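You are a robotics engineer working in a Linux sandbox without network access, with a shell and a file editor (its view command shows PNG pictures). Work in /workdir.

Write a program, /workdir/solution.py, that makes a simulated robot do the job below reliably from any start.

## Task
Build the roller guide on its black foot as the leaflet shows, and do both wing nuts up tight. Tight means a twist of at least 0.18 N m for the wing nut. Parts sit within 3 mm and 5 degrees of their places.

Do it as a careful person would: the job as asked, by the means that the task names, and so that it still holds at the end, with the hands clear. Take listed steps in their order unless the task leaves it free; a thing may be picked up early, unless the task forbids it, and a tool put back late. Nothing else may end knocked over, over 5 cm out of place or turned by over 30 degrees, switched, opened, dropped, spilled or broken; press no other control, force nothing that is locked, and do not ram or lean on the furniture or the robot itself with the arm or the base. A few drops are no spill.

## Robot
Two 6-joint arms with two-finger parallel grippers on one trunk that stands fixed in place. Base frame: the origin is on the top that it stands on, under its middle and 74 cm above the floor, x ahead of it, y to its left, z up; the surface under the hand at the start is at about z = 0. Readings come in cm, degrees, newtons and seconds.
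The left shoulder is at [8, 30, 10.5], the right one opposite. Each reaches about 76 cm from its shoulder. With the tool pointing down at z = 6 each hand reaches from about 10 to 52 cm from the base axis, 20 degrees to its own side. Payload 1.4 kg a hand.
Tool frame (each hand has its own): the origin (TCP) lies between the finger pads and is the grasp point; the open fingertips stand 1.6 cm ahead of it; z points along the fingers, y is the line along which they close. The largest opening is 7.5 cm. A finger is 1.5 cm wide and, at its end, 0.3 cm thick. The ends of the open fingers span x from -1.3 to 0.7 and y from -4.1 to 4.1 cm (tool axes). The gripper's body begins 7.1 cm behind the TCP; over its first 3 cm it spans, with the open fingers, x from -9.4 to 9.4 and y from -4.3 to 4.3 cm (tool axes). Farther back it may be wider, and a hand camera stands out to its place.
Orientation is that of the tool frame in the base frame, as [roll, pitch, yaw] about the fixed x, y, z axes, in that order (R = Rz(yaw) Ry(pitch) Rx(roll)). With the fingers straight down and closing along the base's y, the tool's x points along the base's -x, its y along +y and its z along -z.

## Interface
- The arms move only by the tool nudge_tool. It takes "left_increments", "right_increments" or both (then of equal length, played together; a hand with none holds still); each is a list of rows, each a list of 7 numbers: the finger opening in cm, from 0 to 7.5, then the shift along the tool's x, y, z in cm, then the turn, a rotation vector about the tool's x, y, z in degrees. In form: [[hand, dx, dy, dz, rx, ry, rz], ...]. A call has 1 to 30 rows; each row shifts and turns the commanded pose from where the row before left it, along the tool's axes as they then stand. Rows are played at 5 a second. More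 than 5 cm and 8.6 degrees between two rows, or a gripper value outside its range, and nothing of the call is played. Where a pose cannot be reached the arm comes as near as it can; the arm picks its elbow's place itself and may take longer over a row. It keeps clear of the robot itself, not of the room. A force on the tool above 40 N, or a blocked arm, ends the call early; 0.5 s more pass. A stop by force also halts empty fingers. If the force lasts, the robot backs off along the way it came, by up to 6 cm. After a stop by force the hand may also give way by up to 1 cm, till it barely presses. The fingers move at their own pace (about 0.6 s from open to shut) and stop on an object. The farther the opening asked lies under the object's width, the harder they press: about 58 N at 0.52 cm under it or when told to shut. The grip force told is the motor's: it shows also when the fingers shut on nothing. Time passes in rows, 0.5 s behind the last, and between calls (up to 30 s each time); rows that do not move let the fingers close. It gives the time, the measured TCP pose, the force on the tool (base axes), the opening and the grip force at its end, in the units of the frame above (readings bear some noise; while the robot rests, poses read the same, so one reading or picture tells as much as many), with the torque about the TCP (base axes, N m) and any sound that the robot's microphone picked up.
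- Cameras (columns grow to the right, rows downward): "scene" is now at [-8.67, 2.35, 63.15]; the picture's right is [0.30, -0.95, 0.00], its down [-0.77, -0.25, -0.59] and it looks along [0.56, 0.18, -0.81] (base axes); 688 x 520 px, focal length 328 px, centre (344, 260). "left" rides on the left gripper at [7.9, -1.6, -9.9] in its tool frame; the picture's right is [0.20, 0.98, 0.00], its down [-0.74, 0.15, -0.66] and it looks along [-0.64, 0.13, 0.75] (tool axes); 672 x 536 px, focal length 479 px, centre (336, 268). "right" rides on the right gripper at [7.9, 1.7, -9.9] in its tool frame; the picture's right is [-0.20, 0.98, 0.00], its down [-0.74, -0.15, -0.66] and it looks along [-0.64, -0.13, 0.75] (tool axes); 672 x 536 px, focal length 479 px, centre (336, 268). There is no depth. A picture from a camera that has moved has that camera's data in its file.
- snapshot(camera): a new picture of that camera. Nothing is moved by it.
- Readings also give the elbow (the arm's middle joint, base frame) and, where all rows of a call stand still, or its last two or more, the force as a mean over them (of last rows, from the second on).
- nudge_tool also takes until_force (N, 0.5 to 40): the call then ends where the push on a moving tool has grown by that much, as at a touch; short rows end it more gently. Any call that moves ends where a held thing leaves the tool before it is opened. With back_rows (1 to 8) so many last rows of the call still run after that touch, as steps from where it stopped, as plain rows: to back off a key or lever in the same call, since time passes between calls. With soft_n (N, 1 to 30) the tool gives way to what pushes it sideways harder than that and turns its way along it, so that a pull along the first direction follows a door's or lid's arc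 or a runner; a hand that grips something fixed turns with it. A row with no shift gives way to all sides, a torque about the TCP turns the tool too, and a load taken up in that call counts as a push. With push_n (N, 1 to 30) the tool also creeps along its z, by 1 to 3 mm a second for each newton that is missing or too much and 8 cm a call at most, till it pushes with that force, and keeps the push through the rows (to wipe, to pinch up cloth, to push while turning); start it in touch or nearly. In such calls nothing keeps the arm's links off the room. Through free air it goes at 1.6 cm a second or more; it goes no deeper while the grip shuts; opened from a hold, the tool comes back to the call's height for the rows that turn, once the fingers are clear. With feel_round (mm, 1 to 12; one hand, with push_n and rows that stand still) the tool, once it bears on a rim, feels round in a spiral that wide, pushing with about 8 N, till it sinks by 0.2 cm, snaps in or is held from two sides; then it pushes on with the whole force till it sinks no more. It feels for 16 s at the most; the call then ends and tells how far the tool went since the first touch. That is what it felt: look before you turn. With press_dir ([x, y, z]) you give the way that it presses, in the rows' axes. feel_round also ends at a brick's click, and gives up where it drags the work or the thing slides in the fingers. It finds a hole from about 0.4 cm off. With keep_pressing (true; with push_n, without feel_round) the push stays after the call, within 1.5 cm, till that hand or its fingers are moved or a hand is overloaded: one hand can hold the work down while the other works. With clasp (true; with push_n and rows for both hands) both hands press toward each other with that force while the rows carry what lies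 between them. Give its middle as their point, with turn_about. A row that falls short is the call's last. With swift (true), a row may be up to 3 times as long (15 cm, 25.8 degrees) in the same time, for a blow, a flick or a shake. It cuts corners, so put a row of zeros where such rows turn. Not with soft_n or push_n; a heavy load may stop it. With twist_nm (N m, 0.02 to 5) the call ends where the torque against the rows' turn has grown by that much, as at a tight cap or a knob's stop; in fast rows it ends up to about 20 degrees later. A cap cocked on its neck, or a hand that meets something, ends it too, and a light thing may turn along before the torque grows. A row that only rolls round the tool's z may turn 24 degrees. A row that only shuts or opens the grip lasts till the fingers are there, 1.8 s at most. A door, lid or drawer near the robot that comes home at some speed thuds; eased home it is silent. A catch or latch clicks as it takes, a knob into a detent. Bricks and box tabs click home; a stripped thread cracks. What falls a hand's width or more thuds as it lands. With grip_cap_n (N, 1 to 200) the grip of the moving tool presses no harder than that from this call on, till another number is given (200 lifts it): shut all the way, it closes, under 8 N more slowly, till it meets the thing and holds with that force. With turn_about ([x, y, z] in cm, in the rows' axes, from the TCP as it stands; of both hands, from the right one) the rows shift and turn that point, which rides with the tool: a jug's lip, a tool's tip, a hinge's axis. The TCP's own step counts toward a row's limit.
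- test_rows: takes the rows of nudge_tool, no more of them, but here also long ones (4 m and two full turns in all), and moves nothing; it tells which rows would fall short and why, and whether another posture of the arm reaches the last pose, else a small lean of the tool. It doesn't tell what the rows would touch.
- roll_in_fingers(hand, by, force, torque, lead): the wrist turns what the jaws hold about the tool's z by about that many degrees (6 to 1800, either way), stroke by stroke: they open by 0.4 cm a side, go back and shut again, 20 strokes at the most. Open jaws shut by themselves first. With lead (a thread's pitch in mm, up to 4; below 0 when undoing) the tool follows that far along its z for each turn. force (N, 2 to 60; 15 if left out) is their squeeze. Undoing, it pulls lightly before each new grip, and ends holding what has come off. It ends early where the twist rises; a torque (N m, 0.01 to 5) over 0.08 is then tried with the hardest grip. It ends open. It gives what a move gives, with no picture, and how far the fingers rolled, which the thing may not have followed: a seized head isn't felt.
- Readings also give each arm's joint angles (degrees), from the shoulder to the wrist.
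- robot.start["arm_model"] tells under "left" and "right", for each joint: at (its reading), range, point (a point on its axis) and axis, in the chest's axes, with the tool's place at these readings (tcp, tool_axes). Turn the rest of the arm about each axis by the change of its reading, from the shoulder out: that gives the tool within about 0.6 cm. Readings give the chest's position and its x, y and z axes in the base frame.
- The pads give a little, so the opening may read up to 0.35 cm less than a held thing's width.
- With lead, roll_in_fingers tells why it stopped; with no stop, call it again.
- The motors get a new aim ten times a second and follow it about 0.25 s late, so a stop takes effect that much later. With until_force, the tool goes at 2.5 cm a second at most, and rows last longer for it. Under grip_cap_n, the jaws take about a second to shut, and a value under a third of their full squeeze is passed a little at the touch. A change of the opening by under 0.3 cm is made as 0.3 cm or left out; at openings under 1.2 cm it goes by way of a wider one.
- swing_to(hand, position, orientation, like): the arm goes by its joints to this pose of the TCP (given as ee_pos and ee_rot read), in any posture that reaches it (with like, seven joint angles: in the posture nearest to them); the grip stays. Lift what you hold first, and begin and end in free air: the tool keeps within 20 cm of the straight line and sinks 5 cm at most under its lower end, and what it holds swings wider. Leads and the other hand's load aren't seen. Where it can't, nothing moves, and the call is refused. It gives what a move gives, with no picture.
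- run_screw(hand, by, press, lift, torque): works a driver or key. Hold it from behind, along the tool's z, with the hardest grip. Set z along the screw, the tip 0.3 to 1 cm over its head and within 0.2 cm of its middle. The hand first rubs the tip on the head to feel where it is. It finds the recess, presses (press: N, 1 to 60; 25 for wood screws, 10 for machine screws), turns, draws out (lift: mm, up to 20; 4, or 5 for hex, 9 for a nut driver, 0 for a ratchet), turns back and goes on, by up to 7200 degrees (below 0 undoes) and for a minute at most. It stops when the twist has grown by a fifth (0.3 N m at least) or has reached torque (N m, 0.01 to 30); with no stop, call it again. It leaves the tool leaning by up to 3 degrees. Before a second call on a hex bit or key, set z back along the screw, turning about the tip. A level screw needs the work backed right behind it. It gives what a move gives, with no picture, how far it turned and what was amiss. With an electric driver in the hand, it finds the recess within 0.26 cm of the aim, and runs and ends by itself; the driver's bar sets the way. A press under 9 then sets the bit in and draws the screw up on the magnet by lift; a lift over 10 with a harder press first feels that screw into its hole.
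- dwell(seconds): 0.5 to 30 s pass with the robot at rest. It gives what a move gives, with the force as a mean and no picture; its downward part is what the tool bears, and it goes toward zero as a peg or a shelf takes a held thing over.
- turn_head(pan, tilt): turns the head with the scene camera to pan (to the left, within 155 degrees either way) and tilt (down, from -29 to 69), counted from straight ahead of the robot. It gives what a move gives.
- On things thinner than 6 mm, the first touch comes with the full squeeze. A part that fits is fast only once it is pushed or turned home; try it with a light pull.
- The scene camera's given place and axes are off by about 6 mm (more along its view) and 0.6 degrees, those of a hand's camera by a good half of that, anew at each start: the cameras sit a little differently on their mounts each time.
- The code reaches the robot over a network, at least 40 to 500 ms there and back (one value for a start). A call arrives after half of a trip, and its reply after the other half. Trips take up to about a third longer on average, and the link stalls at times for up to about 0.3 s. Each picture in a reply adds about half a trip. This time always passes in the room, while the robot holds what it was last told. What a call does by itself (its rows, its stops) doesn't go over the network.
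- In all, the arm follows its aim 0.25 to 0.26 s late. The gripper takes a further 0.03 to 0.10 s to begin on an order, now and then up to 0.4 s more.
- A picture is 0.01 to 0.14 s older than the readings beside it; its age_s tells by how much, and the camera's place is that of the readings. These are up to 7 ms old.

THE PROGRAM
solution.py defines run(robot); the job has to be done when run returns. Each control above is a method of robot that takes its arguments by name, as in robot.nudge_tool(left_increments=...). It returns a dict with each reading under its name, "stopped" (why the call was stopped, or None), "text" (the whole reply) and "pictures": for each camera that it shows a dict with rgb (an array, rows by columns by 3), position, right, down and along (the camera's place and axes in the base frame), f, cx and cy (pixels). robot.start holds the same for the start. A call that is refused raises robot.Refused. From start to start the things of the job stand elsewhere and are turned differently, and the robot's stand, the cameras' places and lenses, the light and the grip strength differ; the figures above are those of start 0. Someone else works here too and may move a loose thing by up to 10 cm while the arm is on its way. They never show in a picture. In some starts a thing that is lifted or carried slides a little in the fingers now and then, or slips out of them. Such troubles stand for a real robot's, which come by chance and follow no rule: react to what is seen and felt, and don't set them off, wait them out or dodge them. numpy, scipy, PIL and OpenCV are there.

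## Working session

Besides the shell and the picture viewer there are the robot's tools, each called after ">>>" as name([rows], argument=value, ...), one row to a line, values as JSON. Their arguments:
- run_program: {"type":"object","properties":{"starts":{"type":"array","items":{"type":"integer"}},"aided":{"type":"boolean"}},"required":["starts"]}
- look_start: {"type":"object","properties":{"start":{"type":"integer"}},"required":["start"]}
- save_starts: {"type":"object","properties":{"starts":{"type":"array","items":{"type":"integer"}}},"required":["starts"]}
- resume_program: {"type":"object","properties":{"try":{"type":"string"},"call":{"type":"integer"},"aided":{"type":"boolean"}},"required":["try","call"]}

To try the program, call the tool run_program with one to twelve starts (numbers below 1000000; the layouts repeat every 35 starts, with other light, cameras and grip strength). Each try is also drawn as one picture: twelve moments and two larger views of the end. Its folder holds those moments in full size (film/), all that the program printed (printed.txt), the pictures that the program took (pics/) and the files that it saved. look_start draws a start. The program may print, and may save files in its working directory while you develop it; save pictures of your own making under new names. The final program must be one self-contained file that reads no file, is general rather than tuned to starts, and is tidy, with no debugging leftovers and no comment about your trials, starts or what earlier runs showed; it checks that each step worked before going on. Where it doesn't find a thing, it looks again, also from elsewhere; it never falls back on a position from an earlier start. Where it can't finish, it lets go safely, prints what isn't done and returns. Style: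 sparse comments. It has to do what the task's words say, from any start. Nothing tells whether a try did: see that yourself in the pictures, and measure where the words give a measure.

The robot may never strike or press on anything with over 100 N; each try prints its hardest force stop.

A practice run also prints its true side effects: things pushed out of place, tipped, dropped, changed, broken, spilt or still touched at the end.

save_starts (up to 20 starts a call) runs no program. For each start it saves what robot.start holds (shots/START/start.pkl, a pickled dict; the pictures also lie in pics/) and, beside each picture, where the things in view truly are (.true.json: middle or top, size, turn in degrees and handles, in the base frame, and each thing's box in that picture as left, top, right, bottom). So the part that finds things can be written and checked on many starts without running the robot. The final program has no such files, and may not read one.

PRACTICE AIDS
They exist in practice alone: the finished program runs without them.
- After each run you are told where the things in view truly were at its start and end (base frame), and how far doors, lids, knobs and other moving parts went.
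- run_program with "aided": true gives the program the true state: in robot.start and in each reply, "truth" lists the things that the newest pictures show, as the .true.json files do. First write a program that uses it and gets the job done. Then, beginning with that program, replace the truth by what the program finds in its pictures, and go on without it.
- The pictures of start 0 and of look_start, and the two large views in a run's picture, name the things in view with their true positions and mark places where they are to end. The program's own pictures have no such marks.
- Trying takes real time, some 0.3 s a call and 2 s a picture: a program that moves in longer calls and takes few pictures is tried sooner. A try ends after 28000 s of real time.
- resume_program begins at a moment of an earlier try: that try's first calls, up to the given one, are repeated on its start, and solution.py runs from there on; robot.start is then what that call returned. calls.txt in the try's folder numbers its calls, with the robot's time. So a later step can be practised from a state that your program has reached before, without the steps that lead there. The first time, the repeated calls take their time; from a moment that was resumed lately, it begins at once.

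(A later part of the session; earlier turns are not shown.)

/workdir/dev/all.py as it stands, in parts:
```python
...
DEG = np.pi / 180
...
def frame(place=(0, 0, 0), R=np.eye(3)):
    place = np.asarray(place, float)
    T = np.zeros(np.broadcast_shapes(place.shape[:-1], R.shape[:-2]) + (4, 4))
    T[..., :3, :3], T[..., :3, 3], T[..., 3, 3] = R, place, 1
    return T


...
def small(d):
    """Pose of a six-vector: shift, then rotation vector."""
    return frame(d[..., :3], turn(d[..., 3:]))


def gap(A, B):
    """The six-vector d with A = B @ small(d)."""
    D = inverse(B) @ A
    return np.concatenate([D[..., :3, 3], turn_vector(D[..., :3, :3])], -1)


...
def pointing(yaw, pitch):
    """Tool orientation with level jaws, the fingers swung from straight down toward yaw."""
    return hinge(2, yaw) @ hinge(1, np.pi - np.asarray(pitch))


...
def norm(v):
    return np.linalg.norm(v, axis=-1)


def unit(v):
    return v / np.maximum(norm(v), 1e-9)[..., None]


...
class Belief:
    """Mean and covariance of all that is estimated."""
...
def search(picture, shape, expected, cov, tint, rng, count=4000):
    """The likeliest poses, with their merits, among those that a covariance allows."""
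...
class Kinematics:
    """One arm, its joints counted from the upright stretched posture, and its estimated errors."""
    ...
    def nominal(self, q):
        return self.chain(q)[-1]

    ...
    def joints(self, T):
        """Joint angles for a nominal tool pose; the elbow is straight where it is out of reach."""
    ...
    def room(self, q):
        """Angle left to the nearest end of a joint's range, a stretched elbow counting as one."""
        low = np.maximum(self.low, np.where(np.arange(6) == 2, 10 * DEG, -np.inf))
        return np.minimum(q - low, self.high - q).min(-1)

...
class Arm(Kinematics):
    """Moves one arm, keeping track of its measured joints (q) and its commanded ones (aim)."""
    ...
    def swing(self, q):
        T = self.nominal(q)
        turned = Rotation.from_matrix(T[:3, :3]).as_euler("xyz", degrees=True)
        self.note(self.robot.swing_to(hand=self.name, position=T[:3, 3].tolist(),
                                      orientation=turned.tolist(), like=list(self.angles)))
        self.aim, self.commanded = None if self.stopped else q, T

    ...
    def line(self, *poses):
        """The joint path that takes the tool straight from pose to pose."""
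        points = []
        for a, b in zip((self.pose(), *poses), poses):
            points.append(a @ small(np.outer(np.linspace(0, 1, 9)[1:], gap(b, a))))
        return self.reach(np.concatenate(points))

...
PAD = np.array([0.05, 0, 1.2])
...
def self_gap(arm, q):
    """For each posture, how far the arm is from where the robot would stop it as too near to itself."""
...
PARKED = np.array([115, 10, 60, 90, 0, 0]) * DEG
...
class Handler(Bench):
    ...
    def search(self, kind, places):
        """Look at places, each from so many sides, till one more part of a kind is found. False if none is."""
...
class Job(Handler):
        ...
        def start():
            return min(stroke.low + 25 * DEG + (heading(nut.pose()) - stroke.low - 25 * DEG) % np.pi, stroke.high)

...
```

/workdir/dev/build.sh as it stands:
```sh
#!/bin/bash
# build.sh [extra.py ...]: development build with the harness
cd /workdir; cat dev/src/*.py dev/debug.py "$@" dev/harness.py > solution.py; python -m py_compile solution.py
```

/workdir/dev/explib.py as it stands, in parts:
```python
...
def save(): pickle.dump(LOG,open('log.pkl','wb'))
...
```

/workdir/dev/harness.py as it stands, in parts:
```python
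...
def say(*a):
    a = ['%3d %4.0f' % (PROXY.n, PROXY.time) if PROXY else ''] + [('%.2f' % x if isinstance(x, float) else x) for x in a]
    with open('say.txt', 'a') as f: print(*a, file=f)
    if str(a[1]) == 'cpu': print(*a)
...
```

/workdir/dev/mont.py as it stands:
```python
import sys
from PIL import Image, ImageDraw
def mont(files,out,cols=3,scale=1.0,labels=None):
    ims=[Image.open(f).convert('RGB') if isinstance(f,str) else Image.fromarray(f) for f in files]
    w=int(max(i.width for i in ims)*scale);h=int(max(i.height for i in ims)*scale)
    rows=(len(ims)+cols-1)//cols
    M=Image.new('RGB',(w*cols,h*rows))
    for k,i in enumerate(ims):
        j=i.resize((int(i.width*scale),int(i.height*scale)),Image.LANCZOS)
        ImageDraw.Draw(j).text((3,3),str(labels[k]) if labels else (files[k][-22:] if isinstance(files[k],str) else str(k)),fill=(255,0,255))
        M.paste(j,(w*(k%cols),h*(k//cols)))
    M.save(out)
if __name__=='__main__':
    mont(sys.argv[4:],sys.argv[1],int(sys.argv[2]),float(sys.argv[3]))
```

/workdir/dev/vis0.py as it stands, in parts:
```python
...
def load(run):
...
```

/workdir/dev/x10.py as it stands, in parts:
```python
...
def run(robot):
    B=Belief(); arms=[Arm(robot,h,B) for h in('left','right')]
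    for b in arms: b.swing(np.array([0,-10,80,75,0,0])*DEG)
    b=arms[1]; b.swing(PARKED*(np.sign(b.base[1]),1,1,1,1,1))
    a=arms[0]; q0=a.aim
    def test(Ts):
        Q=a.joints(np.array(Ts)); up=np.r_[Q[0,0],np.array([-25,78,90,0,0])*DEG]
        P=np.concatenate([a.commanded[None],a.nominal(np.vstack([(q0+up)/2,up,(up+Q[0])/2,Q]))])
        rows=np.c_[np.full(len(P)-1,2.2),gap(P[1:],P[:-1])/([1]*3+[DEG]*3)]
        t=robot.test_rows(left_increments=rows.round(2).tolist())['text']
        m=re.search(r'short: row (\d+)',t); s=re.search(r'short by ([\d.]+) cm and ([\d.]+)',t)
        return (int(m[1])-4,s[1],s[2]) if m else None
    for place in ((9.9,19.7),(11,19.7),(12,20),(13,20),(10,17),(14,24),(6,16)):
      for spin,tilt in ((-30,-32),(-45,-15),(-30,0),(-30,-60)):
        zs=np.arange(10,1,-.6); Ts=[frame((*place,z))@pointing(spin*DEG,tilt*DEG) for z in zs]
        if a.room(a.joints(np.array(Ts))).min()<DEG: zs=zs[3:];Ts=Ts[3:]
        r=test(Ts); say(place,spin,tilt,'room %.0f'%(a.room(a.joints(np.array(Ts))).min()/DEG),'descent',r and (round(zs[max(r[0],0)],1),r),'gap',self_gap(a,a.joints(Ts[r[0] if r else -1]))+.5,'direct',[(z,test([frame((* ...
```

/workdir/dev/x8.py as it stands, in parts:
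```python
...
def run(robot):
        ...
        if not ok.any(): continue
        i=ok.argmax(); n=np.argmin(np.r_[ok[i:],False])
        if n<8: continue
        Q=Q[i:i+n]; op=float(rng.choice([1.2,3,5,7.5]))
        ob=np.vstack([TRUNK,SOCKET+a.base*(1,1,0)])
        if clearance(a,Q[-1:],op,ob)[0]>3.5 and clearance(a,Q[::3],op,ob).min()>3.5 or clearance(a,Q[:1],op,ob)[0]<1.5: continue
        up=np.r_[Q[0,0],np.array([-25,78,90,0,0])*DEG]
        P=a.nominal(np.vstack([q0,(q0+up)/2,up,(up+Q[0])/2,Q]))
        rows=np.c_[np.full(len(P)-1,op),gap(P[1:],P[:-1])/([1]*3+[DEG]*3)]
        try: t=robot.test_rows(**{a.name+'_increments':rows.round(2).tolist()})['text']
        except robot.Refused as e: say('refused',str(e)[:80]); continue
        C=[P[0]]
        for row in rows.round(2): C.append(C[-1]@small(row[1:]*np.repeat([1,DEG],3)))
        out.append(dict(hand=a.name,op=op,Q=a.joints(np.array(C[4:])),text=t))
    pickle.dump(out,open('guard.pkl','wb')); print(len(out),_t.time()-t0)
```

>>> run_program(starts=[12], aided=true)

```text
start 12: the program ran to its end; ended at 26 s after 67 calls; force stops 0; side effects: none; picture: runs/030_start12/film.png
truly, at the start (base frame, cm): guide foot middle [29.7, 4.3, 3.4], turned 78.0 degrees; steel axle middle [53.0, 34.8, 3.1], turned -105.0 degrees; thrust washer middle [34.6, 37.8, 1.9], turned -88.0 degrees; bronze bush middle [9.8, 19.8, 1.4], turned 60.0 degrees; guide roller middle [40.9, 15.9, 1.3], turned -140.0 degrees; steel axle middle [51.8, 30.5, 3.1], turned -105.0 degrees; thrust washer middle [34.8, 32.8, 1.9], turned -88.0 degrees; bronze bush middle [21.5, 18.0, 1.4], turned 103.0 degrees; guide roller middle [24.9, -18.8, 1.3], turned -102.0 degrees; steel axle middle [50.7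, 26.1, 3.1], turned -105.0 degrees; thrust washer middle [35.0, 27.9, 1.9], turned -88.0 degrees; bronze bush middle [52.8, -1.0, 1.4], turned 136.0 degrees; guide roller middle [15.2, -8.9, 1.3], turned 93.0 degrees; top rail middle [50.3, -21.7, 0.6], turned -83.0 degrees; spacer middle [27.0, -25.2, 1.6], turned 17.0 degrees; spacer middle [28.2, -36.3, 1.6], turned 166.0 degrees
truly, at the end (base frame, cm): guide foot middle [29.7, 4.3, 3.4], turned 78.0 degrees; steel axle middle [53.0, 34.8, 3.1], turned -105.0 degrees; thrust washer middle [34.6, 37.8, 1.9], turned -88.0 degrees; bronze bush middle [9.8, 19.8, 1.4], turned 60.0 degrees; guide roller middle [40.9, 15.9, 1.3], turned -140.0 degrees; steel axle middle [51.8, 30.5, 3.1], turned -105.0 degrees; thrust washer middle [34.8, 32.8, 1.9], turned -88.0 degrees; bronze bush middle [21.5, 18.0, 1.4], turned 103.0 degrees; guide roller middle [24.9, -18.8, 1.3], turned -102.0 degrees; steel axle middle [50.7, 26.1, 3.1], turned -105.0 degrees; thrust washer middle [35.0, 27.9, 1.9], turned -88.0 degrees; bronze bush middle [52.8, -1.0, 1.4], turned 136.0 degrees; guide roller middle [15.2, -8.9, 1.3], turned 93.0 degrees; top rail middle [50.3, -21.7, 0.6], turned -83.0 degrees; spacer middle [27.0, -25.2, 1.6], turned 17.0 degrees; spacer middle [28.2, -36.3, 1.6], turned 166.0 degrees
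 67    5 cpu 0.22
```

```bash
cd /workdir; cut -c1-260 runs/030_start12/say.txt
```

```text
  4    5 (9.9, 19.7) -30 -32 room 1 descent None gap 0.56 direct 
  5    5 (9.9, 19.7) -45 -15 room 7 descent None gap 0.74 direct 
  6    5 (9.9, 19.7) -30 0 room 11 descent None gap 0.73 direct 
 10    5 (9.9, 19.7) -30 -60 room -4 descent (np.float64(8.2), (0, '7.7', '38.0')) gap 1.84 direct [(6, None), (4, (0, '0.4', '2.0')), (2.4, None)]
 11    5 (11, 19.7) -30 -32 room 1 descent None gap 1.61 direct 
 12    5 (11, 19.7) -45 -15 room 7 descent None gap 0.69 direct 
 13    5 (11, 19.7) -30 0 room 12 descent None gap 1.32 direct 
 17    5 (11, 19.7) -30 -60 room -5 descent (np.float64(8.2), (0, '7.8', '40.0')) gap 2.41 direct [(6, (0, '5.4', '24.0')), (4, None), (2.4, None)]
 18    5 (12, 20) -30 -32 room 5 descent None gap 1.88 direct 
 19    5 (12, 20) -45 -15 room 7 descent None gap 0.31 direct 
 20    5 (12, 20) -30 0 room 12 descent None gap 0.70 direct 
 24    5 (12, 20) -30 -60 room -5 descent (np.float64(8.2), (0, '7.9', '41.0')) gap 2.83 direct [(6, (0, '6.6', '30.0')), (4, None), (2.4, None)]
 25    5 (13, 20) -30 -32 room 5 descent None gap 2.44 direct 
 26    5 (13, 20) -45 -15 room 7 descent None gap 0.32 direct 
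 27    5 (13, 20) -30 0 room 13 descent None gap 0.46 direct 
 31    5 (13, 20) -30 -60 room -6 descent (np.float64(8.2), (0, '7.7', '42.0')) gap 3.50 direct [(6, (0, '7.0', '32.0')), (4, None), (2.4, None)]
 32    5 (10, 17) -30 -32 room 2 descent None gap 1.00 direct 
 33    5 (10, 17) -45 -15 room 8 descent None gap 2.07 direct 
 34    5 (10, 17) -30 0 room 14 descent None gap 1.27 direct 
 38    5 (10, 17) -30 -60 room -6 descent (np.float64(8.2), (0, '7.5', '41.0')) gap 2.34 direct [(6, (0, '5.7', '28.0')), (4, None), (2.4, None)]
 39    5 (14, 24) -30 -32 room 5 descent None gap 0.68 direct 
 43    5 (14, 24) -45 -15 room 6 descent (np.float64(8.2), (3, '0.8', '0.0')) gap 0.11 direct [(6, (0, '1.8', '4.0')), (4, (0, '3.5', '7.0')), (2.4, (0, '5.0', '9.0'))]
 47    5 (14, 24) -30 0 room 11 descent (np.float64(8.2), (3, '0.5', '0.0')) gap -0.31 direct [(6, (0, '3.4', '5.0')), (4, (0, '5.2', '7.0')), (2.4, (0, '6.8', '8.0'))]
 51    5 (14, 24) -30 -60 room -5 descent (np.float64(8.2), (0, '8.1', '39.0')) gap 2.38 direct [(6, (0, '6.1', '27.0')), (4, None), (2.4, None)]
 55    5 (6, 16) -30 -32 room 4 descent (np.float64(7.0), (5, '0.6', '0.0')) gap -0.19 direct [(6, (0, '1.7', '6.0')), (4, (0, '2.3', '7.0')), (2.4, (0, '2.0', '6.0'))]
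 59    5 (6, 16) -45 -15 room 9 descent (np.float64(7.0), (5, '0.3', '0.0')) gap 0.54 direct [(6, (0, '0.8', '2.0')), (4, (0, '0.9', '2.0')), (2.4, None)]
 63    5 (6, 16) -30 0 room 13 descent (np.float64(7.0), (5, '0.5', '0.0')) gap -0.04 direct [(6, (0, '1.6', '4.0')), (4, (0, '2.0', '5.0')), (2.4, (0, '2.4', '5.0'))]
 67    5 (6, 16) -30 -60 room -2 descent (np.float64(8.2), (0, '6.4', '33.0')) gap 0.78 direct [(6, (0, '1.7', '8.0')), (4, (0, '2.4', '10.0')), (2.4, (0, '2.5', '10.0'))]
 67    5 cpu 0.22
```

```bash
cd /workdir/dev; python - <<'E'
s=open('x10.py').read()
i=s.index("    for place in")
s=s[:i].replace("def test(Ts):","def test(Ts,op):").replace("len(P)-1,2.2","len(P)-1,op")+'''    for spin,tilt in ((-28,-34),(-40,-15),(-28,-10)):
     for op in (2.2,3.0,7.5):
      for y in (18.9,19.3,19.7,20.1,20.5,20.9):
        row=[]
        for x in (8.9,9.4,9.9,10.4,10.9):
          zs=np.arange(8.6,1,-.8); Ts=[frame((x,y,z))@pointing(spin*DEG,tilt*DEG) for z in zs]
          r=test(Ts,op); G=self_gap(a,a.joints(np.array(Ts)))+.5
          row.append('  ok  (%4.1f)'%G.min() if not r else 'z%4.1f (%4.1f)'%(zs[max(r[0],0)],G[max(r[0],0)]))
        say(spin,tilt,op,y,*row)
'''
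open('x10.py','w').write(s)
E
cd ..; dev/build.sh dev/x10.py
```

```text
(no output)
```

>>> run_program(starts=[12], aided=true)

```text
start 12: the program ran to its end; ended at 93 s after 273 calls; force stops 0; side effects: none; picture: runs/031_start12/film.png
truly, at the start (base frame, cm): guide foot middle [29.7, 4.3, 3.4], turned 78.0 degrees; steel axle middle [53.0, 34.8, 3.1], turned -105.0 degrees; thrust washer middle [34.6, 37.8, 1.9], turned -88.0 degrees; bronze bush middle [9.8, 19.8, 1.4], turned 60.0 degrees; guide roller middle [40.9, 15.9, 1.3], turned -140.0 degrees; steel axle middle [51.8, 30.5, 3.1], turned -105.0 degrees; thrust washer middle [34.8, 32.8, 1.9], turned -88.0 degrees; bronze bush middle [21.5, 18.0, 1.4], turned 103.0 degrees; guide roller middle [24.9, -18.8, 1.3], turned -102.0 degrees; steel axle middle [50.7, 26.1, 3.1], turned -105.0 degrees; thrust washer middle [35.0, 27.9, 1.9], turned -88.0 degrees; bronze bush middle [52.8, -1.0, 1.4], turned 136.0 degrees; guide roller middle [15.2, -8.9, 1.3], turned 93.0 degrees; top rail middle [50.3, -21.7, 0.6], turned -83.0 degrees; spacer middle [27.0, -25.2, 1.6], turned 17.0 degrees; spacer middle [28.2, -36.3, 1.6], turned 166.0 degrees
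truly, at the end (base frame, cm): guide foot middle [29.7, 4.3, 3.4], turned 78.0 degrees; steel axle middle [53.0, 34.8, 3.1], turned -105.0 degrees; thrust washer middle [34.6, 37.8, 1.9], turned -88.0 degrees; bronze bush middle [9.8, 19.8, 1.4], turned 60.0 degrees; guide roller middle [40.9, 15.9, 1.3], turned -140.0 degrees; steel axle middle [51.8, 30.5, 3.1], turned -105.0 degrees; thrust washer middle [34.8, 32.8, 1.9], turned -88.0 degrees; bronze bush middle [21.5, 18.0, 1.4], turned 103.0 degrees; guide roller middle [24.9, -18.8, 1.3], turned -102.0 degrees; steel axle middle [50.7, 26.1, 3.1], turned -105.0 degrees; thrust washer middle [35.0, 27.9, 1.9], turned -88.0 degrees; bronze bush middle [52.8, -1.0, 1.4], turned 136.0 degrees; guide roller middle [15.2, -8.9, 1.3], turned 93.0 degrees; top rail middle [50.3, -21.7, 0.6], turned -83.0 degrees; spacer middle [27.0, -25.2, 1.6], turned 17.0 degrees; spacer middle [28.2, -36.3, 1.6], turned 166.0 degrees
273    5 cpu 0.93
```

```bash
cd /workdir; cut -c10-260 runs/031_start12/say.txt
```

```text
-28 -34 2.20 18.90 z 7.0 ( 0.4) z 6.2 ( 0.3) z 6.2 ( 0.8)   ok  ( 0.6)   ok  ( 1.1)
-28 -34 2.20 19.30 z 7.0 ( 0.4) z 6.2 ( 0.3) z 6.2 ( 0.8)   ok  ( 0.6)   ok  ( 1.1)
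-28 -34 2.20 19.70 z 7.0 ( 0.4) z 6.2 ( 0.3) z 6.2 ( 0.8)   ok  ( 0.6)   ok  ( 1.1)
-28 -34 2.20 20.10 z 7.0 ( 0.4) z 6.2 ( 0.3) z 6.2 ( 0.8)   ok  ( 0.6)   ok  ( 1.1)
-28 -34 2.20 20.50 z 7.0 ( 0.4) z 6.2 ( 0.3)   ok  ( 0.1)   ok  ( 0.5)   ok  ( 0.8)
-28 -34 2.20 20.90 z 8.6 ( 0.6) z 6.2 ( 0.3)   ok  ( 0.0)   ok  ( 0.2)   ok  ( 0.4)
-28 -34 3.00 18.90 z 7.0 ( 0.4) z 6.2 ( 0.3) z 6.2 ( 0.8)   ok  ( 0.6)   ok  ( 1.1)
-28 -34 3.00 19.30 z 7.0 ( 0.4) z 6.2 ( 0.3) z 6.2 ( 0.8)   ok  ( 0.6)   ok  ( 1.1)
-28 -34 3.00 19.70 z 7.0 ( 0.4) z 6.2 ( 0.3) z 6.2 ( 0.8)   ok  ( 0.6)   ok  ( 1.1)
-28 -34 3.00 20.10 z 7.0 ( 0.4) z 6.2 ( 0.3) z 6.2 ( 0.8)   ok  ( 0.6)   ok  ( 1.1)
-28 -34 3.00 20.50 z 7.0 ( 0.4) z 6.2 ( 0.3)   ok  ( 0.1)   ok  ( 0.5)   ok  ( 0.8)
-28 -34 3.00 20.90 z 8.6 ( 0.6) z 6.2 ( 0.3)   ok  ( 0.0)   ok  ( 0.2)   ok  ( 0.4)
-28 -34 7.50 18.90 z 7.0 ( 0.4) z 6.2 ( 0.3) z 6.2 ( 0.8)   ok  ( 0.6)   ok  ( 1.1)
-28 -34 7.50 19.30 z 7.0 ( 0.4) z 6.2 ( 0.3) z 6.2 ( 0.8)   ok  ( 0.6)   ok  ( 1.1)
-28 -34 7.50 19.70 z 7.0 ( 0.4) z 6.2 ( 0.3) z 6.2 ( 0.8)   ok  ( 0.6)   ok  ( 1.1)
-28 -34 7.50 20.10 z 7.0 ( 0.4) z 6.2 ( 0.3) z 6.2 ( 0.8)   ok  ( 0.6)   ok  ( 1.1)
-28 -34 7.50 20.50 z 7.0 ( 0.4) z 6.2 ( 0.3)   ok  ( 0.1)   ok  ( 0.5)   ok  ( 0.8)
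-28 -34 7.50 20.90 z 8.6 ( 0.6) z 6.2 ( 0.3)   ok  ( 0.0)   ok  ( 0.2)   ok  ( 0.4)
-40 -15 2.20 18.90 z 6.2 ( 0.6)   ok  ( 0.4)   ok  ( 0.9)   ok  ( 1.4)   ok  ( 1.7)
-40 -15 2.20 19.30 z 6.2 ( 0.6)   ok  ( 0.4)   ok  ( 0.9)   ok  ( 1.2)   ok  ( 1.3)
-40 -15 2.20 19.70 z 6.2 ( 0.6)   ok  ( 0.4)   ok  ( 0.7)   ok  ( 0.8)   ok  ( 0.9)
-40 -15 2.20 20.10 z 6.2 ( 0.6)   ok  ( 0.2)   ok  ( 0.3)   ok  ( 0.4)   ok  ( 0.6)
-40 -15 2.20 20.50   ok  (-0.2)   ok  (-0.2)   ok  (-0.1)   ok  ( 0.0)   ok  ( 0.2)
-40 -15 2.20 20.90 z 6.2 ( 0.1) z 6.2 ( 0.2) z 6.2 ( 0.2) z 6.2 ( 0.4)   ok  (-0.2)
-40 -15 3.00 18.90 z 6.2 ( 0.6)   ok  ( 0.4)   ok  ( 0.9)   ok  ( 1.4)   ok  ( 1.7)
-40 -15 3.00 19.30 z 6.2 ( 0.6)   ok  ( 0.4)   ok  ( 0.9)   ok  ( 1.2)   ok  ( 1.3)
-40 -15 3.00 19.70 z 6.2 ( 0.6)   ok  ( 0.4)   ok  ( 0.7)   ok  ( 0.8)   ok  ( 0.9)
-40 -15 3.00 20.10 z 6.2 ( 0.6)   ok  ( 0.2)   ok  ( 0.3)   ok  ( 0.4)   ok  ( 0.6)
-40 -15 3.00 20.50   ok  (-0.2)   ok  (-0.2)   ok  (-0.1)   ok  ( 0.0)   ok  ( 0.2)
-40 -15 3.00 20.90 z 6.2 ( 0.1) z 6.2 ( 0.2) z 6.2 ( 0.2) z 6.2 ( 0.4)   ok  (-0.2)
-40 -15 7.50 18.90 z 6.2 ( 0.6)   ok  ( 0.4)   ok  ( 0.9)   ok  ( 1.4)   ok  ( 1.7)
-40 -15 7.50 19.30 z 6.2 ( 0.6)   ok  ( 0.4)   ok  ( 0.9)   ok  ( 1.2)   ok  ( 1.3)
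-40 -15 7.50 19.70 z 6.2 ( 0.6)   ok  ( 0.4)   ok  ( 0.7)   ok  ( 0.8)   ok  ( 0.9)
-40 -15 7.50 20.10 z 6.2 ( 0.6)   ok  ( 0.2)   ok  ( 0.3)   ok  ( 0.4)   ok  ( 0.6)
-40 -15 7.50 20.50   ok  (-0.2)   ok  (-0.2)   ok  (-0.1)   ok  ( 0.0)   ok  ( 0.2)
-40 -15 7.50 20.90 z 6.2 ( 0.1) z 6.2 ( 0.2) z 6.2 ( 0.2) z 6.2 ( 0.4)   ok  (-0.2)
-28 -10 2.20 18.90 z 7.0 ( 0.5) z 7.0 ( 0.9)   ok  ( 0.3)   ok  ( 0.8)   ok  ( 1.3)
-28 -10 2.20 19.30 z 7.0 ( 0.5) z 7.0 ( 0.9)   ok  ( 0.3)   ok  ( 0.8)   ok  ( 1.3)
-28 -10 2.20 19.70 z 7.0 ( 0.5) z 6.2 ( 0.5)   ok  ( 0.3)   ok  ( 0.8)   ok  ( 1.3)
-28 -10 2.20 20.10 z 7.0 ( 0.5) z 6.2 ( 0.5)   ok  ( 0.3)   ok  ( 0.8)   ok  ( 1.3)
-28 -10 2.20 20.50 z 7.0 ( 0.5) z 6.2 ( 0.5)   ok  ( 0.3)   ok  ( 0.7)   ok  ( 0.9)
-28 -10 2.20 20.90 z 8.6 ( 0.2)   ok  (-0.2)   ok  ( 0.2)   ok  ( 0.3)   ok  ( 0.6)
-28 -10 3.00 18.90 z 7.0 ( 0.5) z 7.0 ( 0.9)   ok  ( 0.3)   ok  ( 0.8)   ok  ( 1.3)
-28 -10 3.00 19.30 z 7.0 ( 0.5) z 7.0 ( 0.9)   ok  ( 0.3)   ok  ( 0.8)   ok  ( 1.3)
-28 -10 3.00 19.70 z 7.0 ( 0.5) z 6.2 ( 0.5)   ok  ( 0.3)   ok  ( 0.8)   ok  ( 1.3)
-28 -10 3.00 20.10 z 7.0 ( 0.5) z 6.2 ( 0.5)   ok  ( 0.3)   ok  ( 0.8)   ok  ( 1.3)
-28 -10 3.00 20.50 z 7.0 ( 0.5) z 6.2 ( 0.5)   ok  ( 0.3)   ok  ( 0.7)   ok  ( 0.9)
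-28 -10 3.00 20.90 z 8.6 ( 0.2)   ok  (-0.2)   ok  ( 0.2)   ok  ( 0.3)   ok  ( 0.6)
-28 -10 7.50 18.90 z 7.0 ( 0.5) z 7.0 ( 0.9)   ok  ( 0.3)   ok  ( 0.8)   ok  ( 1.3)
-28 -10 7.50 19.30 z 7.0 ( 0.5) z 7.0 ( 0.9)   ok  ( 0.3)   ok  ( 0.8)   ok  ( 1.3)
-28 -10 7.50 19.70 z 7.0 ( 0.5) z 6.2 ( 0.5)   ok  ( 0.3)   ok  ( 0.8)   ok  ( 1.3)
-28 -10 7.50 20.10 z 7.0 ( 0.5) z 6.2 ( 0.5)   ok  ( 0.3)   ok  ( 0.8)   ok  ( 1.3)
-28 -10 7.50 20.50 z 7.0 ( 0.5) z 6.2 ( 0.5)   ok  ( 0.3)   ok  ( 0.7)   ok  ( 0.9)
-28 -10 7.50 20.90 z 8.6 ( 0.2)   ok  (-0.2)   ok  ( 0.2)   ok  ( 0.3)   ok  ( 0.6)
cpu 0.93
```

```bash
cd /workdir/dev; grep -l "guard.pkl" t*.py; cat > x11.py <<'E'
import re, pickle, time as _t
def run(robot):
    B=Belief(); arms=[Arm(robot,h,B) for h in('left','right')]
    rng=np.random.default_rng(int(robot.start['left_ee_pos'][0]*100)); out=[]
    for a in arms:
        for b in arms: b.swing(np.array([0,-10,80,75,0,0])*DEG)
        b=arms[a is arms[0]]; b.swing(PARKED*(np.sign(b.base[1]),1,1,1,1,1))
        q0=a.aim; t0=_t.time(); n0=len(out)
        for it in range(40000):
            if len(out)-n0>=(520 if a is arms[0] else 200) or _t.time()-t0>300: break
            place=np.array([rng.uniform(-4,20),rng.uniform(-5,36),rng.uniform(0.3,2.6)])
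            tilt=rng.choice([rng.uniform(-15,15),rng.uniform(-55,55)])*DEG; spin=rng.uniform(-180,180)*DEG
            way=np.array([0,0,1.]) if rng.random()<.55 else unit(np.r_[rng.normal(size=2)+(1,0),0]); 
            if not way[2]: place[2]=rng.uniform(0.3,7)
            T=frame(place+np.outer(np.arange(12)[::-1]*.75,way))@pointing(spin,tilt)@frame(-PAD); Q=a.joints(T)
            if a.room(Q).min()<1.5*DEG or norm(gap(a.nominal(Q),T)).max()>.01: continue
            G=self_gap(a,Q)+.5
            if G[0]<1.0 or G.min()>2.5 or G[-4]<-1.5: continue
            up=np.r_[Q[0,0],np.array([-25,78,90,0,0])*DEG]
            P=np.concatenate([a.commanded[None],a.nominal(np.vstack([(q0+up)/2,up,(up+Q[0])/2,Q]))])
            rows=np.c_[np.full(len(P)-1,3),gap(P[1:],P[:-1])/([1]*3+[DEG]*3)]
            try: t=robot.test_rows(**{a.name+'_increments':rows.round(2).tolist()})['text']
            except robot.Refused as e: say('refused',str(e)[:80]); continue
            C=[P[0]]
            for row in rows.round(2): C.append(C[-1]@small(row[1:]*np.repeat([1,DEG],3)))
            out.append(dict(hand=a.name,op=3,Q=a.joints(np.array(C[4:])),text=t))
    pickle.dump(out,open('guard.pkl','wb')); print(len(out),_t.time()-t0)
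E
cd ..; dev/build.sh dev/x11.py
```

```text
t41.py
```

>>> run_program(starts=[2,5,6], aided=true)

```text
start 2: the program ran to its end; ended at 59 s after 726 calls; force stops 0; side effects: none; picture: runs/032_start2/film.png
truly, at the start (base frame, cm): guide foot middle [38.6, 12.3, 3.4], turned 84.0 degrees; steel axle middle [48.6, 37.2, 3.1], turned -104.0 degrees; bronze bush middle [49.0, 11.5, 1.4], turned -98.0 degrees; guide roller middle [46.8, -36.0, 1.3], turned -10.0 degrees; steel axle middle [47.5, 32.8, 3.1], turned -104.0 degrees; thrust washer middle [29.0, 38.4, 1.9], turned -119.0 degrees; bronze bush middle [20.1, 21.4, 1.4], turned 117.0 degrees; guide roller middle [29.4, -14.2, 1.3], turned 95.0 degrees; steel axle middle [46.5, 28.5, 3.1], turned -104.0 degrees; thrust washer middle [26.5, 34.1, 1.9], turned -119.0 degrees; bronze bush middle [21.7, 1.0, 1.4], turned 59.0 degrees; guide roller middle [13.3, -15.0, 1.3], turned -101.0 degrees; top rail middle [34.7, -23.2, 0.6], turned -166.0 degrees; spacer middle [27.6, -1.4, 1.6], turned 27.0 degrees; spacer middle [24.8, 9.3, 1.6], turned 15.0 degrees; wing nut middle [32.0, -32.7, 0.9], turned 0.0 degrees
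truly, at the end (base frame, cm): guide foot middle [38.6, 12.3, 3.4], turned 84.0 degrees; steel axle middle [48.6, 37.2, 3.1], turned -104.0 degrees; thrust washer middle [31.4, 42.8, 1.9], turned -119.0 degrees; bronze bush middle [49.0, 11.5, 1.4], turned -98.0 degrees; guide roller middle [46.8, -36.0, 1.3], turned -10.0 degrees; steel axle middle [47.5, 32.8, 3.1], turned -104.0 degrees; thrust washer middle [29.0, 38.4, 1.9], turned -119.0 degrees; bronze bush middle [20.1, 21.4, 1.4], turned 117.0 degrees; guide roller middle [29.4, -14.2, 1.3], turned 95.0 degrees; steel axle middle [46.5, 28.5, 3.1], turned -104.0 degrees; thrust washer middle [26.5, 34.1, 1.9], turned -119.0 degrees; bronze bush middle [21.7, 1.0, 1.4], turned 59.0 degrees; guide roller middle [13.3, -15.0, 1.3], turned -101.0 degrees; top rail middle [34.7, -23.2, 0.6], turned -166.0 degrees; spacer middle [27.6, -1.4, 1.6], turned 27.0 degrees; spacer middle [24.8, 9.3, 1.6], turned 15.0 degrees
720 97.38406682014465
726   45 cpu 3.92

start 5: the program ran to its end; ended at 86 s after 726 calls; force stops 0; side effects: none; picture: runs/032_start5/film.png
truly, at the start (base frame, cm): guide foot middle [26.7, 16.8, 3.4], turned 74.0 degrees; guide roller middle [24.7, -2.8, 1.3], turned 36.0 degrees; steel axle middle [43.8, 44.6, 3.1], turned -69.0 degrees; thrust washer middle [26.4, 36.0, 1.9], turned -87.0 degrees; bronze bush middle [45.8, 19.3, 1.4], turned 0.0 degrees; guide roller middle [22.6, -10.0, 1.3], turned 40.0 degrees; steel axle middle [45.4, 40.4, 3.1], turned -69.0 degrees; thrust washer middle [26.6, 31.0, 1.9], turned -87.0 degrees; bronze bush middle [44.7, 12.6, 1.4], turned 59.0 degrees; guide roller middle [41.7, -10.4, 1.3], turned 10.0 degrees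; top rail middle [51.4, -22.1, 0.6], turned -133.0 degrees; spacer middle [49.1, 7.6, 1.6], turned -64.0 degrees; spacer middle [46.1, -7.1, 1.6], turned 128.0 degrees; wing nut middle [49.6, 12.6, 0.9], turned -80.0 degrees; wing nut middle [37.3, 5.6, 0.9], turned -92.0 degrees; bush board middle [29.4, 36.1, 1.0], turned -87.0 degrees
truly, at the end (base frame, cm): guide foot middle [26.7, 16.8, 3.4], turned 74.0 degrees; thrust washer middle [26.2, 41.0, 1.9], turned -87.0 degrees; guide roller middle [24.7, -2.8, 1.3], turned 36.0 degrees; steel axle middle [43.8, 44.6, 3.1], turned -69.0 degrees; thrust washer middle [26.4, 36.0, 1.9], turned -87.0 degrees; bronze bush middle [45.8, 19.3, 1.4], turned 0.0 degrees; guide roller middle [22.6, -10.0, 1.3], turned 40.0 degrees; steel axle middle [45.4, 40.4, 3.1], turned -69.0 degrees; thrust washer middle [26.6, 31.0, 1.9], turned -87.0 degrees; bronze bush middle [44.7, 12.6, 1.4], turned 59.0 degrees; guide roller middle [41.7, -10.4, 1.3], turned 10.0 degrees; top rail middle [51.4, -22.1, 0.6], turned -133.0 degrees; spacer middle [49.1, 7.6, 1.6], turned -64.0 degrees; spacer middle [46.1, -7.1, 1.6], turned 128.0 degrees; wing nut middle [49.6, 12.6, 0.9], turned -80.0 degrees; wing nut middle [37.3, 5.6, 0.9], turned -92.0 degrees
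720 107.51611685752869
726   65 cpu 4.32

start 6: the program ran to its end; ended at 45 s after 726 calls; force stops 0; side effects: none; picture: runs/032_start6/film.png
truly, at the start (base frame, cm): guide foot middle [31.6, 19.5, 3.4], turned 98.0 degrees; steel axle middle [49.2, 43.0, 3.1], turned -113.0 degrees; guide roller middle [44.2, -20.6, 1.3], turned 167.0 degrees; steel axle middle [47.4, 38.9, 3.1], turned -113.0 degrees; thrust washer middle [30.6, 43.3, 1.9], turned -79.0 degrees; bronze bush middle [34.1, 6.8, 1.4], turned -73.0 degrees; guide roller middle [35.9, -19.9, 1.3], turned 103.0 degrees; steel axle middle [45.6, 34.8, 3.1], turned -113.0 degrees; thrust washer middle [31.5, 38.4, 1.9], turned -79.0 degrees; bronze bush middle [52.3, 21.1, 1.4], turned 88.0 degrees; guide roller middle [28.4, 0.0, 1.3], turned 92.0 degrees; top rail middle [46.9, 2.3, 0.6], turned -71.0 degrees; spacer middle [17.3, -25.7, 1.6], turned 64.0 degrees; spacer middle [13.3, 10.7, 1.6], turned 54.0 degrees; wing nut middle [7.4, 13.7, 0.9], turned 126.0 degrees; wing nut middle [20.3, -21.2, 0.9], turned 143.0 degrees
truly, at the end (base frame, cm): guide foot middle [31.6, 19.5, 3.4], turned 98.0 degrees; steel axle middle [49.2, 43.0, 3.1], turned -113.0 degrees; thrust washer middle [29.6, 48.2, 1.9], turned -79.0 degrees; bronze bush middle [23.8, 51.3, 1.4], turned -16.0 degrees; guide roller middle [44.2, -20.6, 1.3], turned 167.0 degrees; steel axle middle [47.4, 38.9, 3.1], turned -113.0 degrees; thrust washer middle [30.6, 43.3, 1.9], turned -79.0 degrees; bronze bush middle [34.1, 6.8, 1.4], turned -73.0 degrees; guide roller middle [35.9, -19.9, 1.3], turned 103.0 degrees; steel axle middle [45.6, 34.8, 3.1], turned -113.0 degrees; thrust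 washer middle [31.5, 38.4, 1.9], turned -79.0 degrees; bronze bush middle [52.3, 21.1, 1.4], turned 88.0 degrees; guide roller middle [28.4, 0.0, 1.3], turned 92.0 degrees; top rail middle [46.9, 2.3, 0.6], turned -71.0 degrees; spacer middle [17.3, -25.7, 1.6], turned 64.0 degrees; spacer middle [13.3, 10.7, 1.6], turned 54.0 degrees
720 91.10815048217773
726   35 cpu 4.04
```

```bash
cd /workdir/dev; cat t41.py; echo ------; cat t42.py | head -60; python - <<'E'
import pickle,collections,re
for s in (2,5,6):
    D=pickle.load(open(f'/workdir/runs/032_start{s}/guard.pkl','rb'))
    print(collections.Counter(re.sub(r'[\d.]+','',(re.search(r'\(row \d+: ([^;]*)',d['text']) or [0,d['text']])[1]) for d in D))
E
```

```text
from lib import *
import re,collections
st=start(9); A={h:Kinematics(st,h,Belief()) for h in('left','right')}
def data():
    free,hit,why=[],[],collections.Counter()
    for f in sorted(glob.glob('/workdir/runs/023_*/guard.pkl')):
        for d in pickle.load(open(f,'rb')):
            t=d['text']; Q=d['Q']; m=re.search(r'short: row ([\d, ]+)\(row (\d+): ([^;]*); short by ([\d.]+) cm and ([\d.]+)',t)
            if not m: why['none' if 'every' in t else t[:80]]+=1; k=len(Q); bad=[]
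            else:
                bad=[int(x)-4 for x in re.findall(r'\d+',m[1])]; k=bad[0]; why[(m[3],k<=0)]+=1
                if k<=0: continue
                if 'meet' in m[3]: hit.append((d['hand'],d['op'],Q[k],Q[k-1],float(m[4]),float(m[5])))
            free+=[(d['hand'],d['op'],q) for q in Q[max(k-6,0):k]]
    return free,hit,why
def terms(arm,q,op):
    T=arm.nominal(q); balls=limbs(arm,q); I=inverse(T); P=apply(I,balls[:,:7]); out={}
    def parts(name,P):
        m=P.copy(); m[...,1]=abs(m[...,1])-op[:,None]/2
        out[name+'cam']=CAMERA.distance(apply(inverse(arm.nominal_mount),P)).min(1); out[name+'stalk']=STALK.distance(P).min(1)
        out[name+'plate']=HAND[0].distance(P).min(1); out[name+'motor']=HAND[1].distance(P).min(1)
        out[name+'fing']=np.min([s.distance(m) for s in FINGERS[1]],0).min(1)
    parts('u',P); parts('b',apply(I,np.outer(np.linspace(0,10,6),Z)+arm.base*(1,1,0))); parts('t',apply(I,np.outer(np.linspace(0,50,26),Z)))
    out['limbt']=norm(balls[...,:2]).min(1)
    return out
if __name__=='__main__':
    free,hit,why=data(); print(why,len(free),len(hit))
    def table(S):
        R=[terms(A[h],np.array([s[2] for s in S if s[0]==h]),np.array([s[1] for s in S if s[0]==h])) for h in A]
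        return {k:np.concatenate([r[k] for r in R]) for k in R[0]}
    F,H=table(free),table(hit)
    lo={k:np.percentile(F[k],0.2) for k in F}
    rel=np.array([H[k]-lo[k] for k in F]); win=rel.argmin(0)
    for i,k in enumerate(F): print('%-7s free min %.1f p.2 %.1f | wins %d'%(k,F[k].min(),lo[k],(win==i).sum()), np.percentile(H[k][win==i],[5,25,50,75,95,100]).round(1) if (win==i).any() else '')
------
from t41 import *
from scipy.optimize import minimize
free,hit,why=data()
def pack(S,i=2):
    out=[]
    for h in A:
        q=np.array([s[i] for s in S if s[0]==h]); op=np.array([s[1] for s in S if s[0]==h]); out.append((A[h],q,op))
    return out
def tab(P):
    R=[terms(*p) for p in P]; return {k:np.concatenate([r[k] for r in R]) for k in R[0]}
PH=pack(hit); H=tab(PH); PF=pack(free); F=tab(PF)
own=[k for k in F if k[0] in 'ub']; lo={k:np.percentile(F[k],0.2) for k in own}
far=np.min([H[k]-lo[k] for k in own],0)>2.5
print('trunk hits',far.sum())
def pts(P):
    out=[]
    for a,q,op in P:
        T=a.nominal(q); out.append(dict(T=T,balls=limbs(a,q),op=op,cam=(T@a.nominal_mount)[:,:3,3],q=q,left=np.full(len(q),a.name=='left')))
    return {k:np.concatenate([o[k] for o in out]) for k in out[0]}
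DH,DF=pts(PH),pts(PF)
pickle.dump((DH,DF,far,H,F),open('/tmp/g.pkl','wb'))
import PIL.ImageDraw as D
im=Image.new('RGB',(1400,700),'white'); d=D.Draw(im)
for k,(i,j) in enumerate(((0,1),(0,2))):
    f=lambda p:(350+700*k+p[i]*14,(350-p[j]*14) if j==1 else 650-p[j]*14)
    for Dd,sel,c in ((DF,np.ones(len(DF['T']),bool),(170,200,255)),(DH,far,(255,0,0))):
        for z,x in ((0,0),(-9,-4.45),(-16.6,-4.45)):
            for p in apply(Dd['T'][sel],np.array([(x,0,z)]))[:,0]:
                if k==0 or abs(p[1])<5: u=f(p); d.ellipse([u[0]-1.5,u[1]-1.5,u[0]+1.5,u[1]+1.5],fill=c)
    u=f(np.zeros(3)); d.ellipse([u[0]-5,u[1]-5,u[0]+5,u[1]+5],outline='black')
im.save('/tmp/g.png')
Counter({'every row is in reach': 367, "the arm would meet the robot's body": 353})
Counter({"the arm would meet the robot's body": 361, 'every row is in reach': 359})
Counter({"the arm would meet the robot's body": 391, 'every row is in reach': 329})
```

```bash
cd /workdir/dev; cat > t66.py <<'E'
from lib import *
import re,collections
st=start(9); A={h:Kinematics(st,h,Belief()) for h in('left','right')}
def data(pat):
    free,hit=[],[]
    for f in sorted(glob.glob(f'/workdir/runs/{pat}_*/guard.pkl')):
        for d in pickle.load(open(f,'rb')):
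            t=d['text']; Q=d['Q']; m=re.search(r'short: row ([\d, ]+)\(row (\d+): ([^;]*); short by ([\d.]+) cm and ([\d.]+)',t)
            if not m: k=len(Q)
            else:
                k=int(m[2])-4
                if k<=0: continue
                if 'meet' in m[3]:
                    step=norm((A[d['hand']].nominal(Q[k])-A[d['hand']].nominal(Q[k-1]))[:3,3]); s=float(m[4])
                    hit.append((d['hand'],Q[k]+(Q[k-1]-Q[k])*min(s/step,1.3),s/step,float(m[5])))
                k-=1
            free+=[(d['hand'],q) for q in Q[max(k-7,0):k]]
    return free,hit
def gaps(S): 
    G=np.zeros(len(S))
    for h in A:
        i=[k for k,s in enumerate(S) if s[0]==h]; G[i]=self_gap(A[h],np.array([S[k][1] for k in i]))+.5
    return G
if __name__=='__main__':
    for pat in('023','032'):
        free,hit=data(pat); print(len(free),len(hit),'hit',np.percentile(gaps(hit),[1,5,25,50,75,95,99]),'free',np.percentile(gaps(free),[0,.1,1,5]))
    import PIL.ImageDraw as D
    im=Image.new('RGB',(1500,1000),'white'); d=D.Draw(im); G=gaps(hit)
    for k,(i,j) in enumerate(((0,1),(0,2))):
        f=lambda p:(200+750*k+p[i]*20,(850-p[j]*20))
        for S,col in((free,lambda n:(190,210,255)),(hit,lambda n:(255,0,0) if G[n]>.8 else (0,0,0) if G[n]>-.3 else (0,160,0))):
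            for n,s in enumerate(S):
                p=A[s[0]].nominal(s[1])[:3,3]; u=f(p); r=1 if S is free else 2.5; d.ellipse([u[0]-r,u[1]-r,u[0]+r,u[1]+r],fill=col(n))
        for x in range(-5,25,5): d.line([f((x,-5,-5)),f((x,40,40))],fill=(220,220,220)); d.text(f((x,-5,-5)),str(x),fill='black')
        for y in range(-5,45,5): d.line([f((-5,y,y)),f((25,y,y))],fill=(220,220,220)); d.text(f((-7,y,y)),str(y),fill='black')
    im.save('/tmp/g.png')
E
export OMP_NUM_THREADS=1; python t66.py
```

```text
12506 1455 hit [-0.407 -0.191  0.108  0.287  0.458  0.736  1.001] free [-0.501 -0.275  0.217  0.912]
13166 973 hit [-0.768 -0.31   0.13   0.36   0.608  0.96   1.36 ] free [-1.467 -0.777 -0.056  0.436]
```

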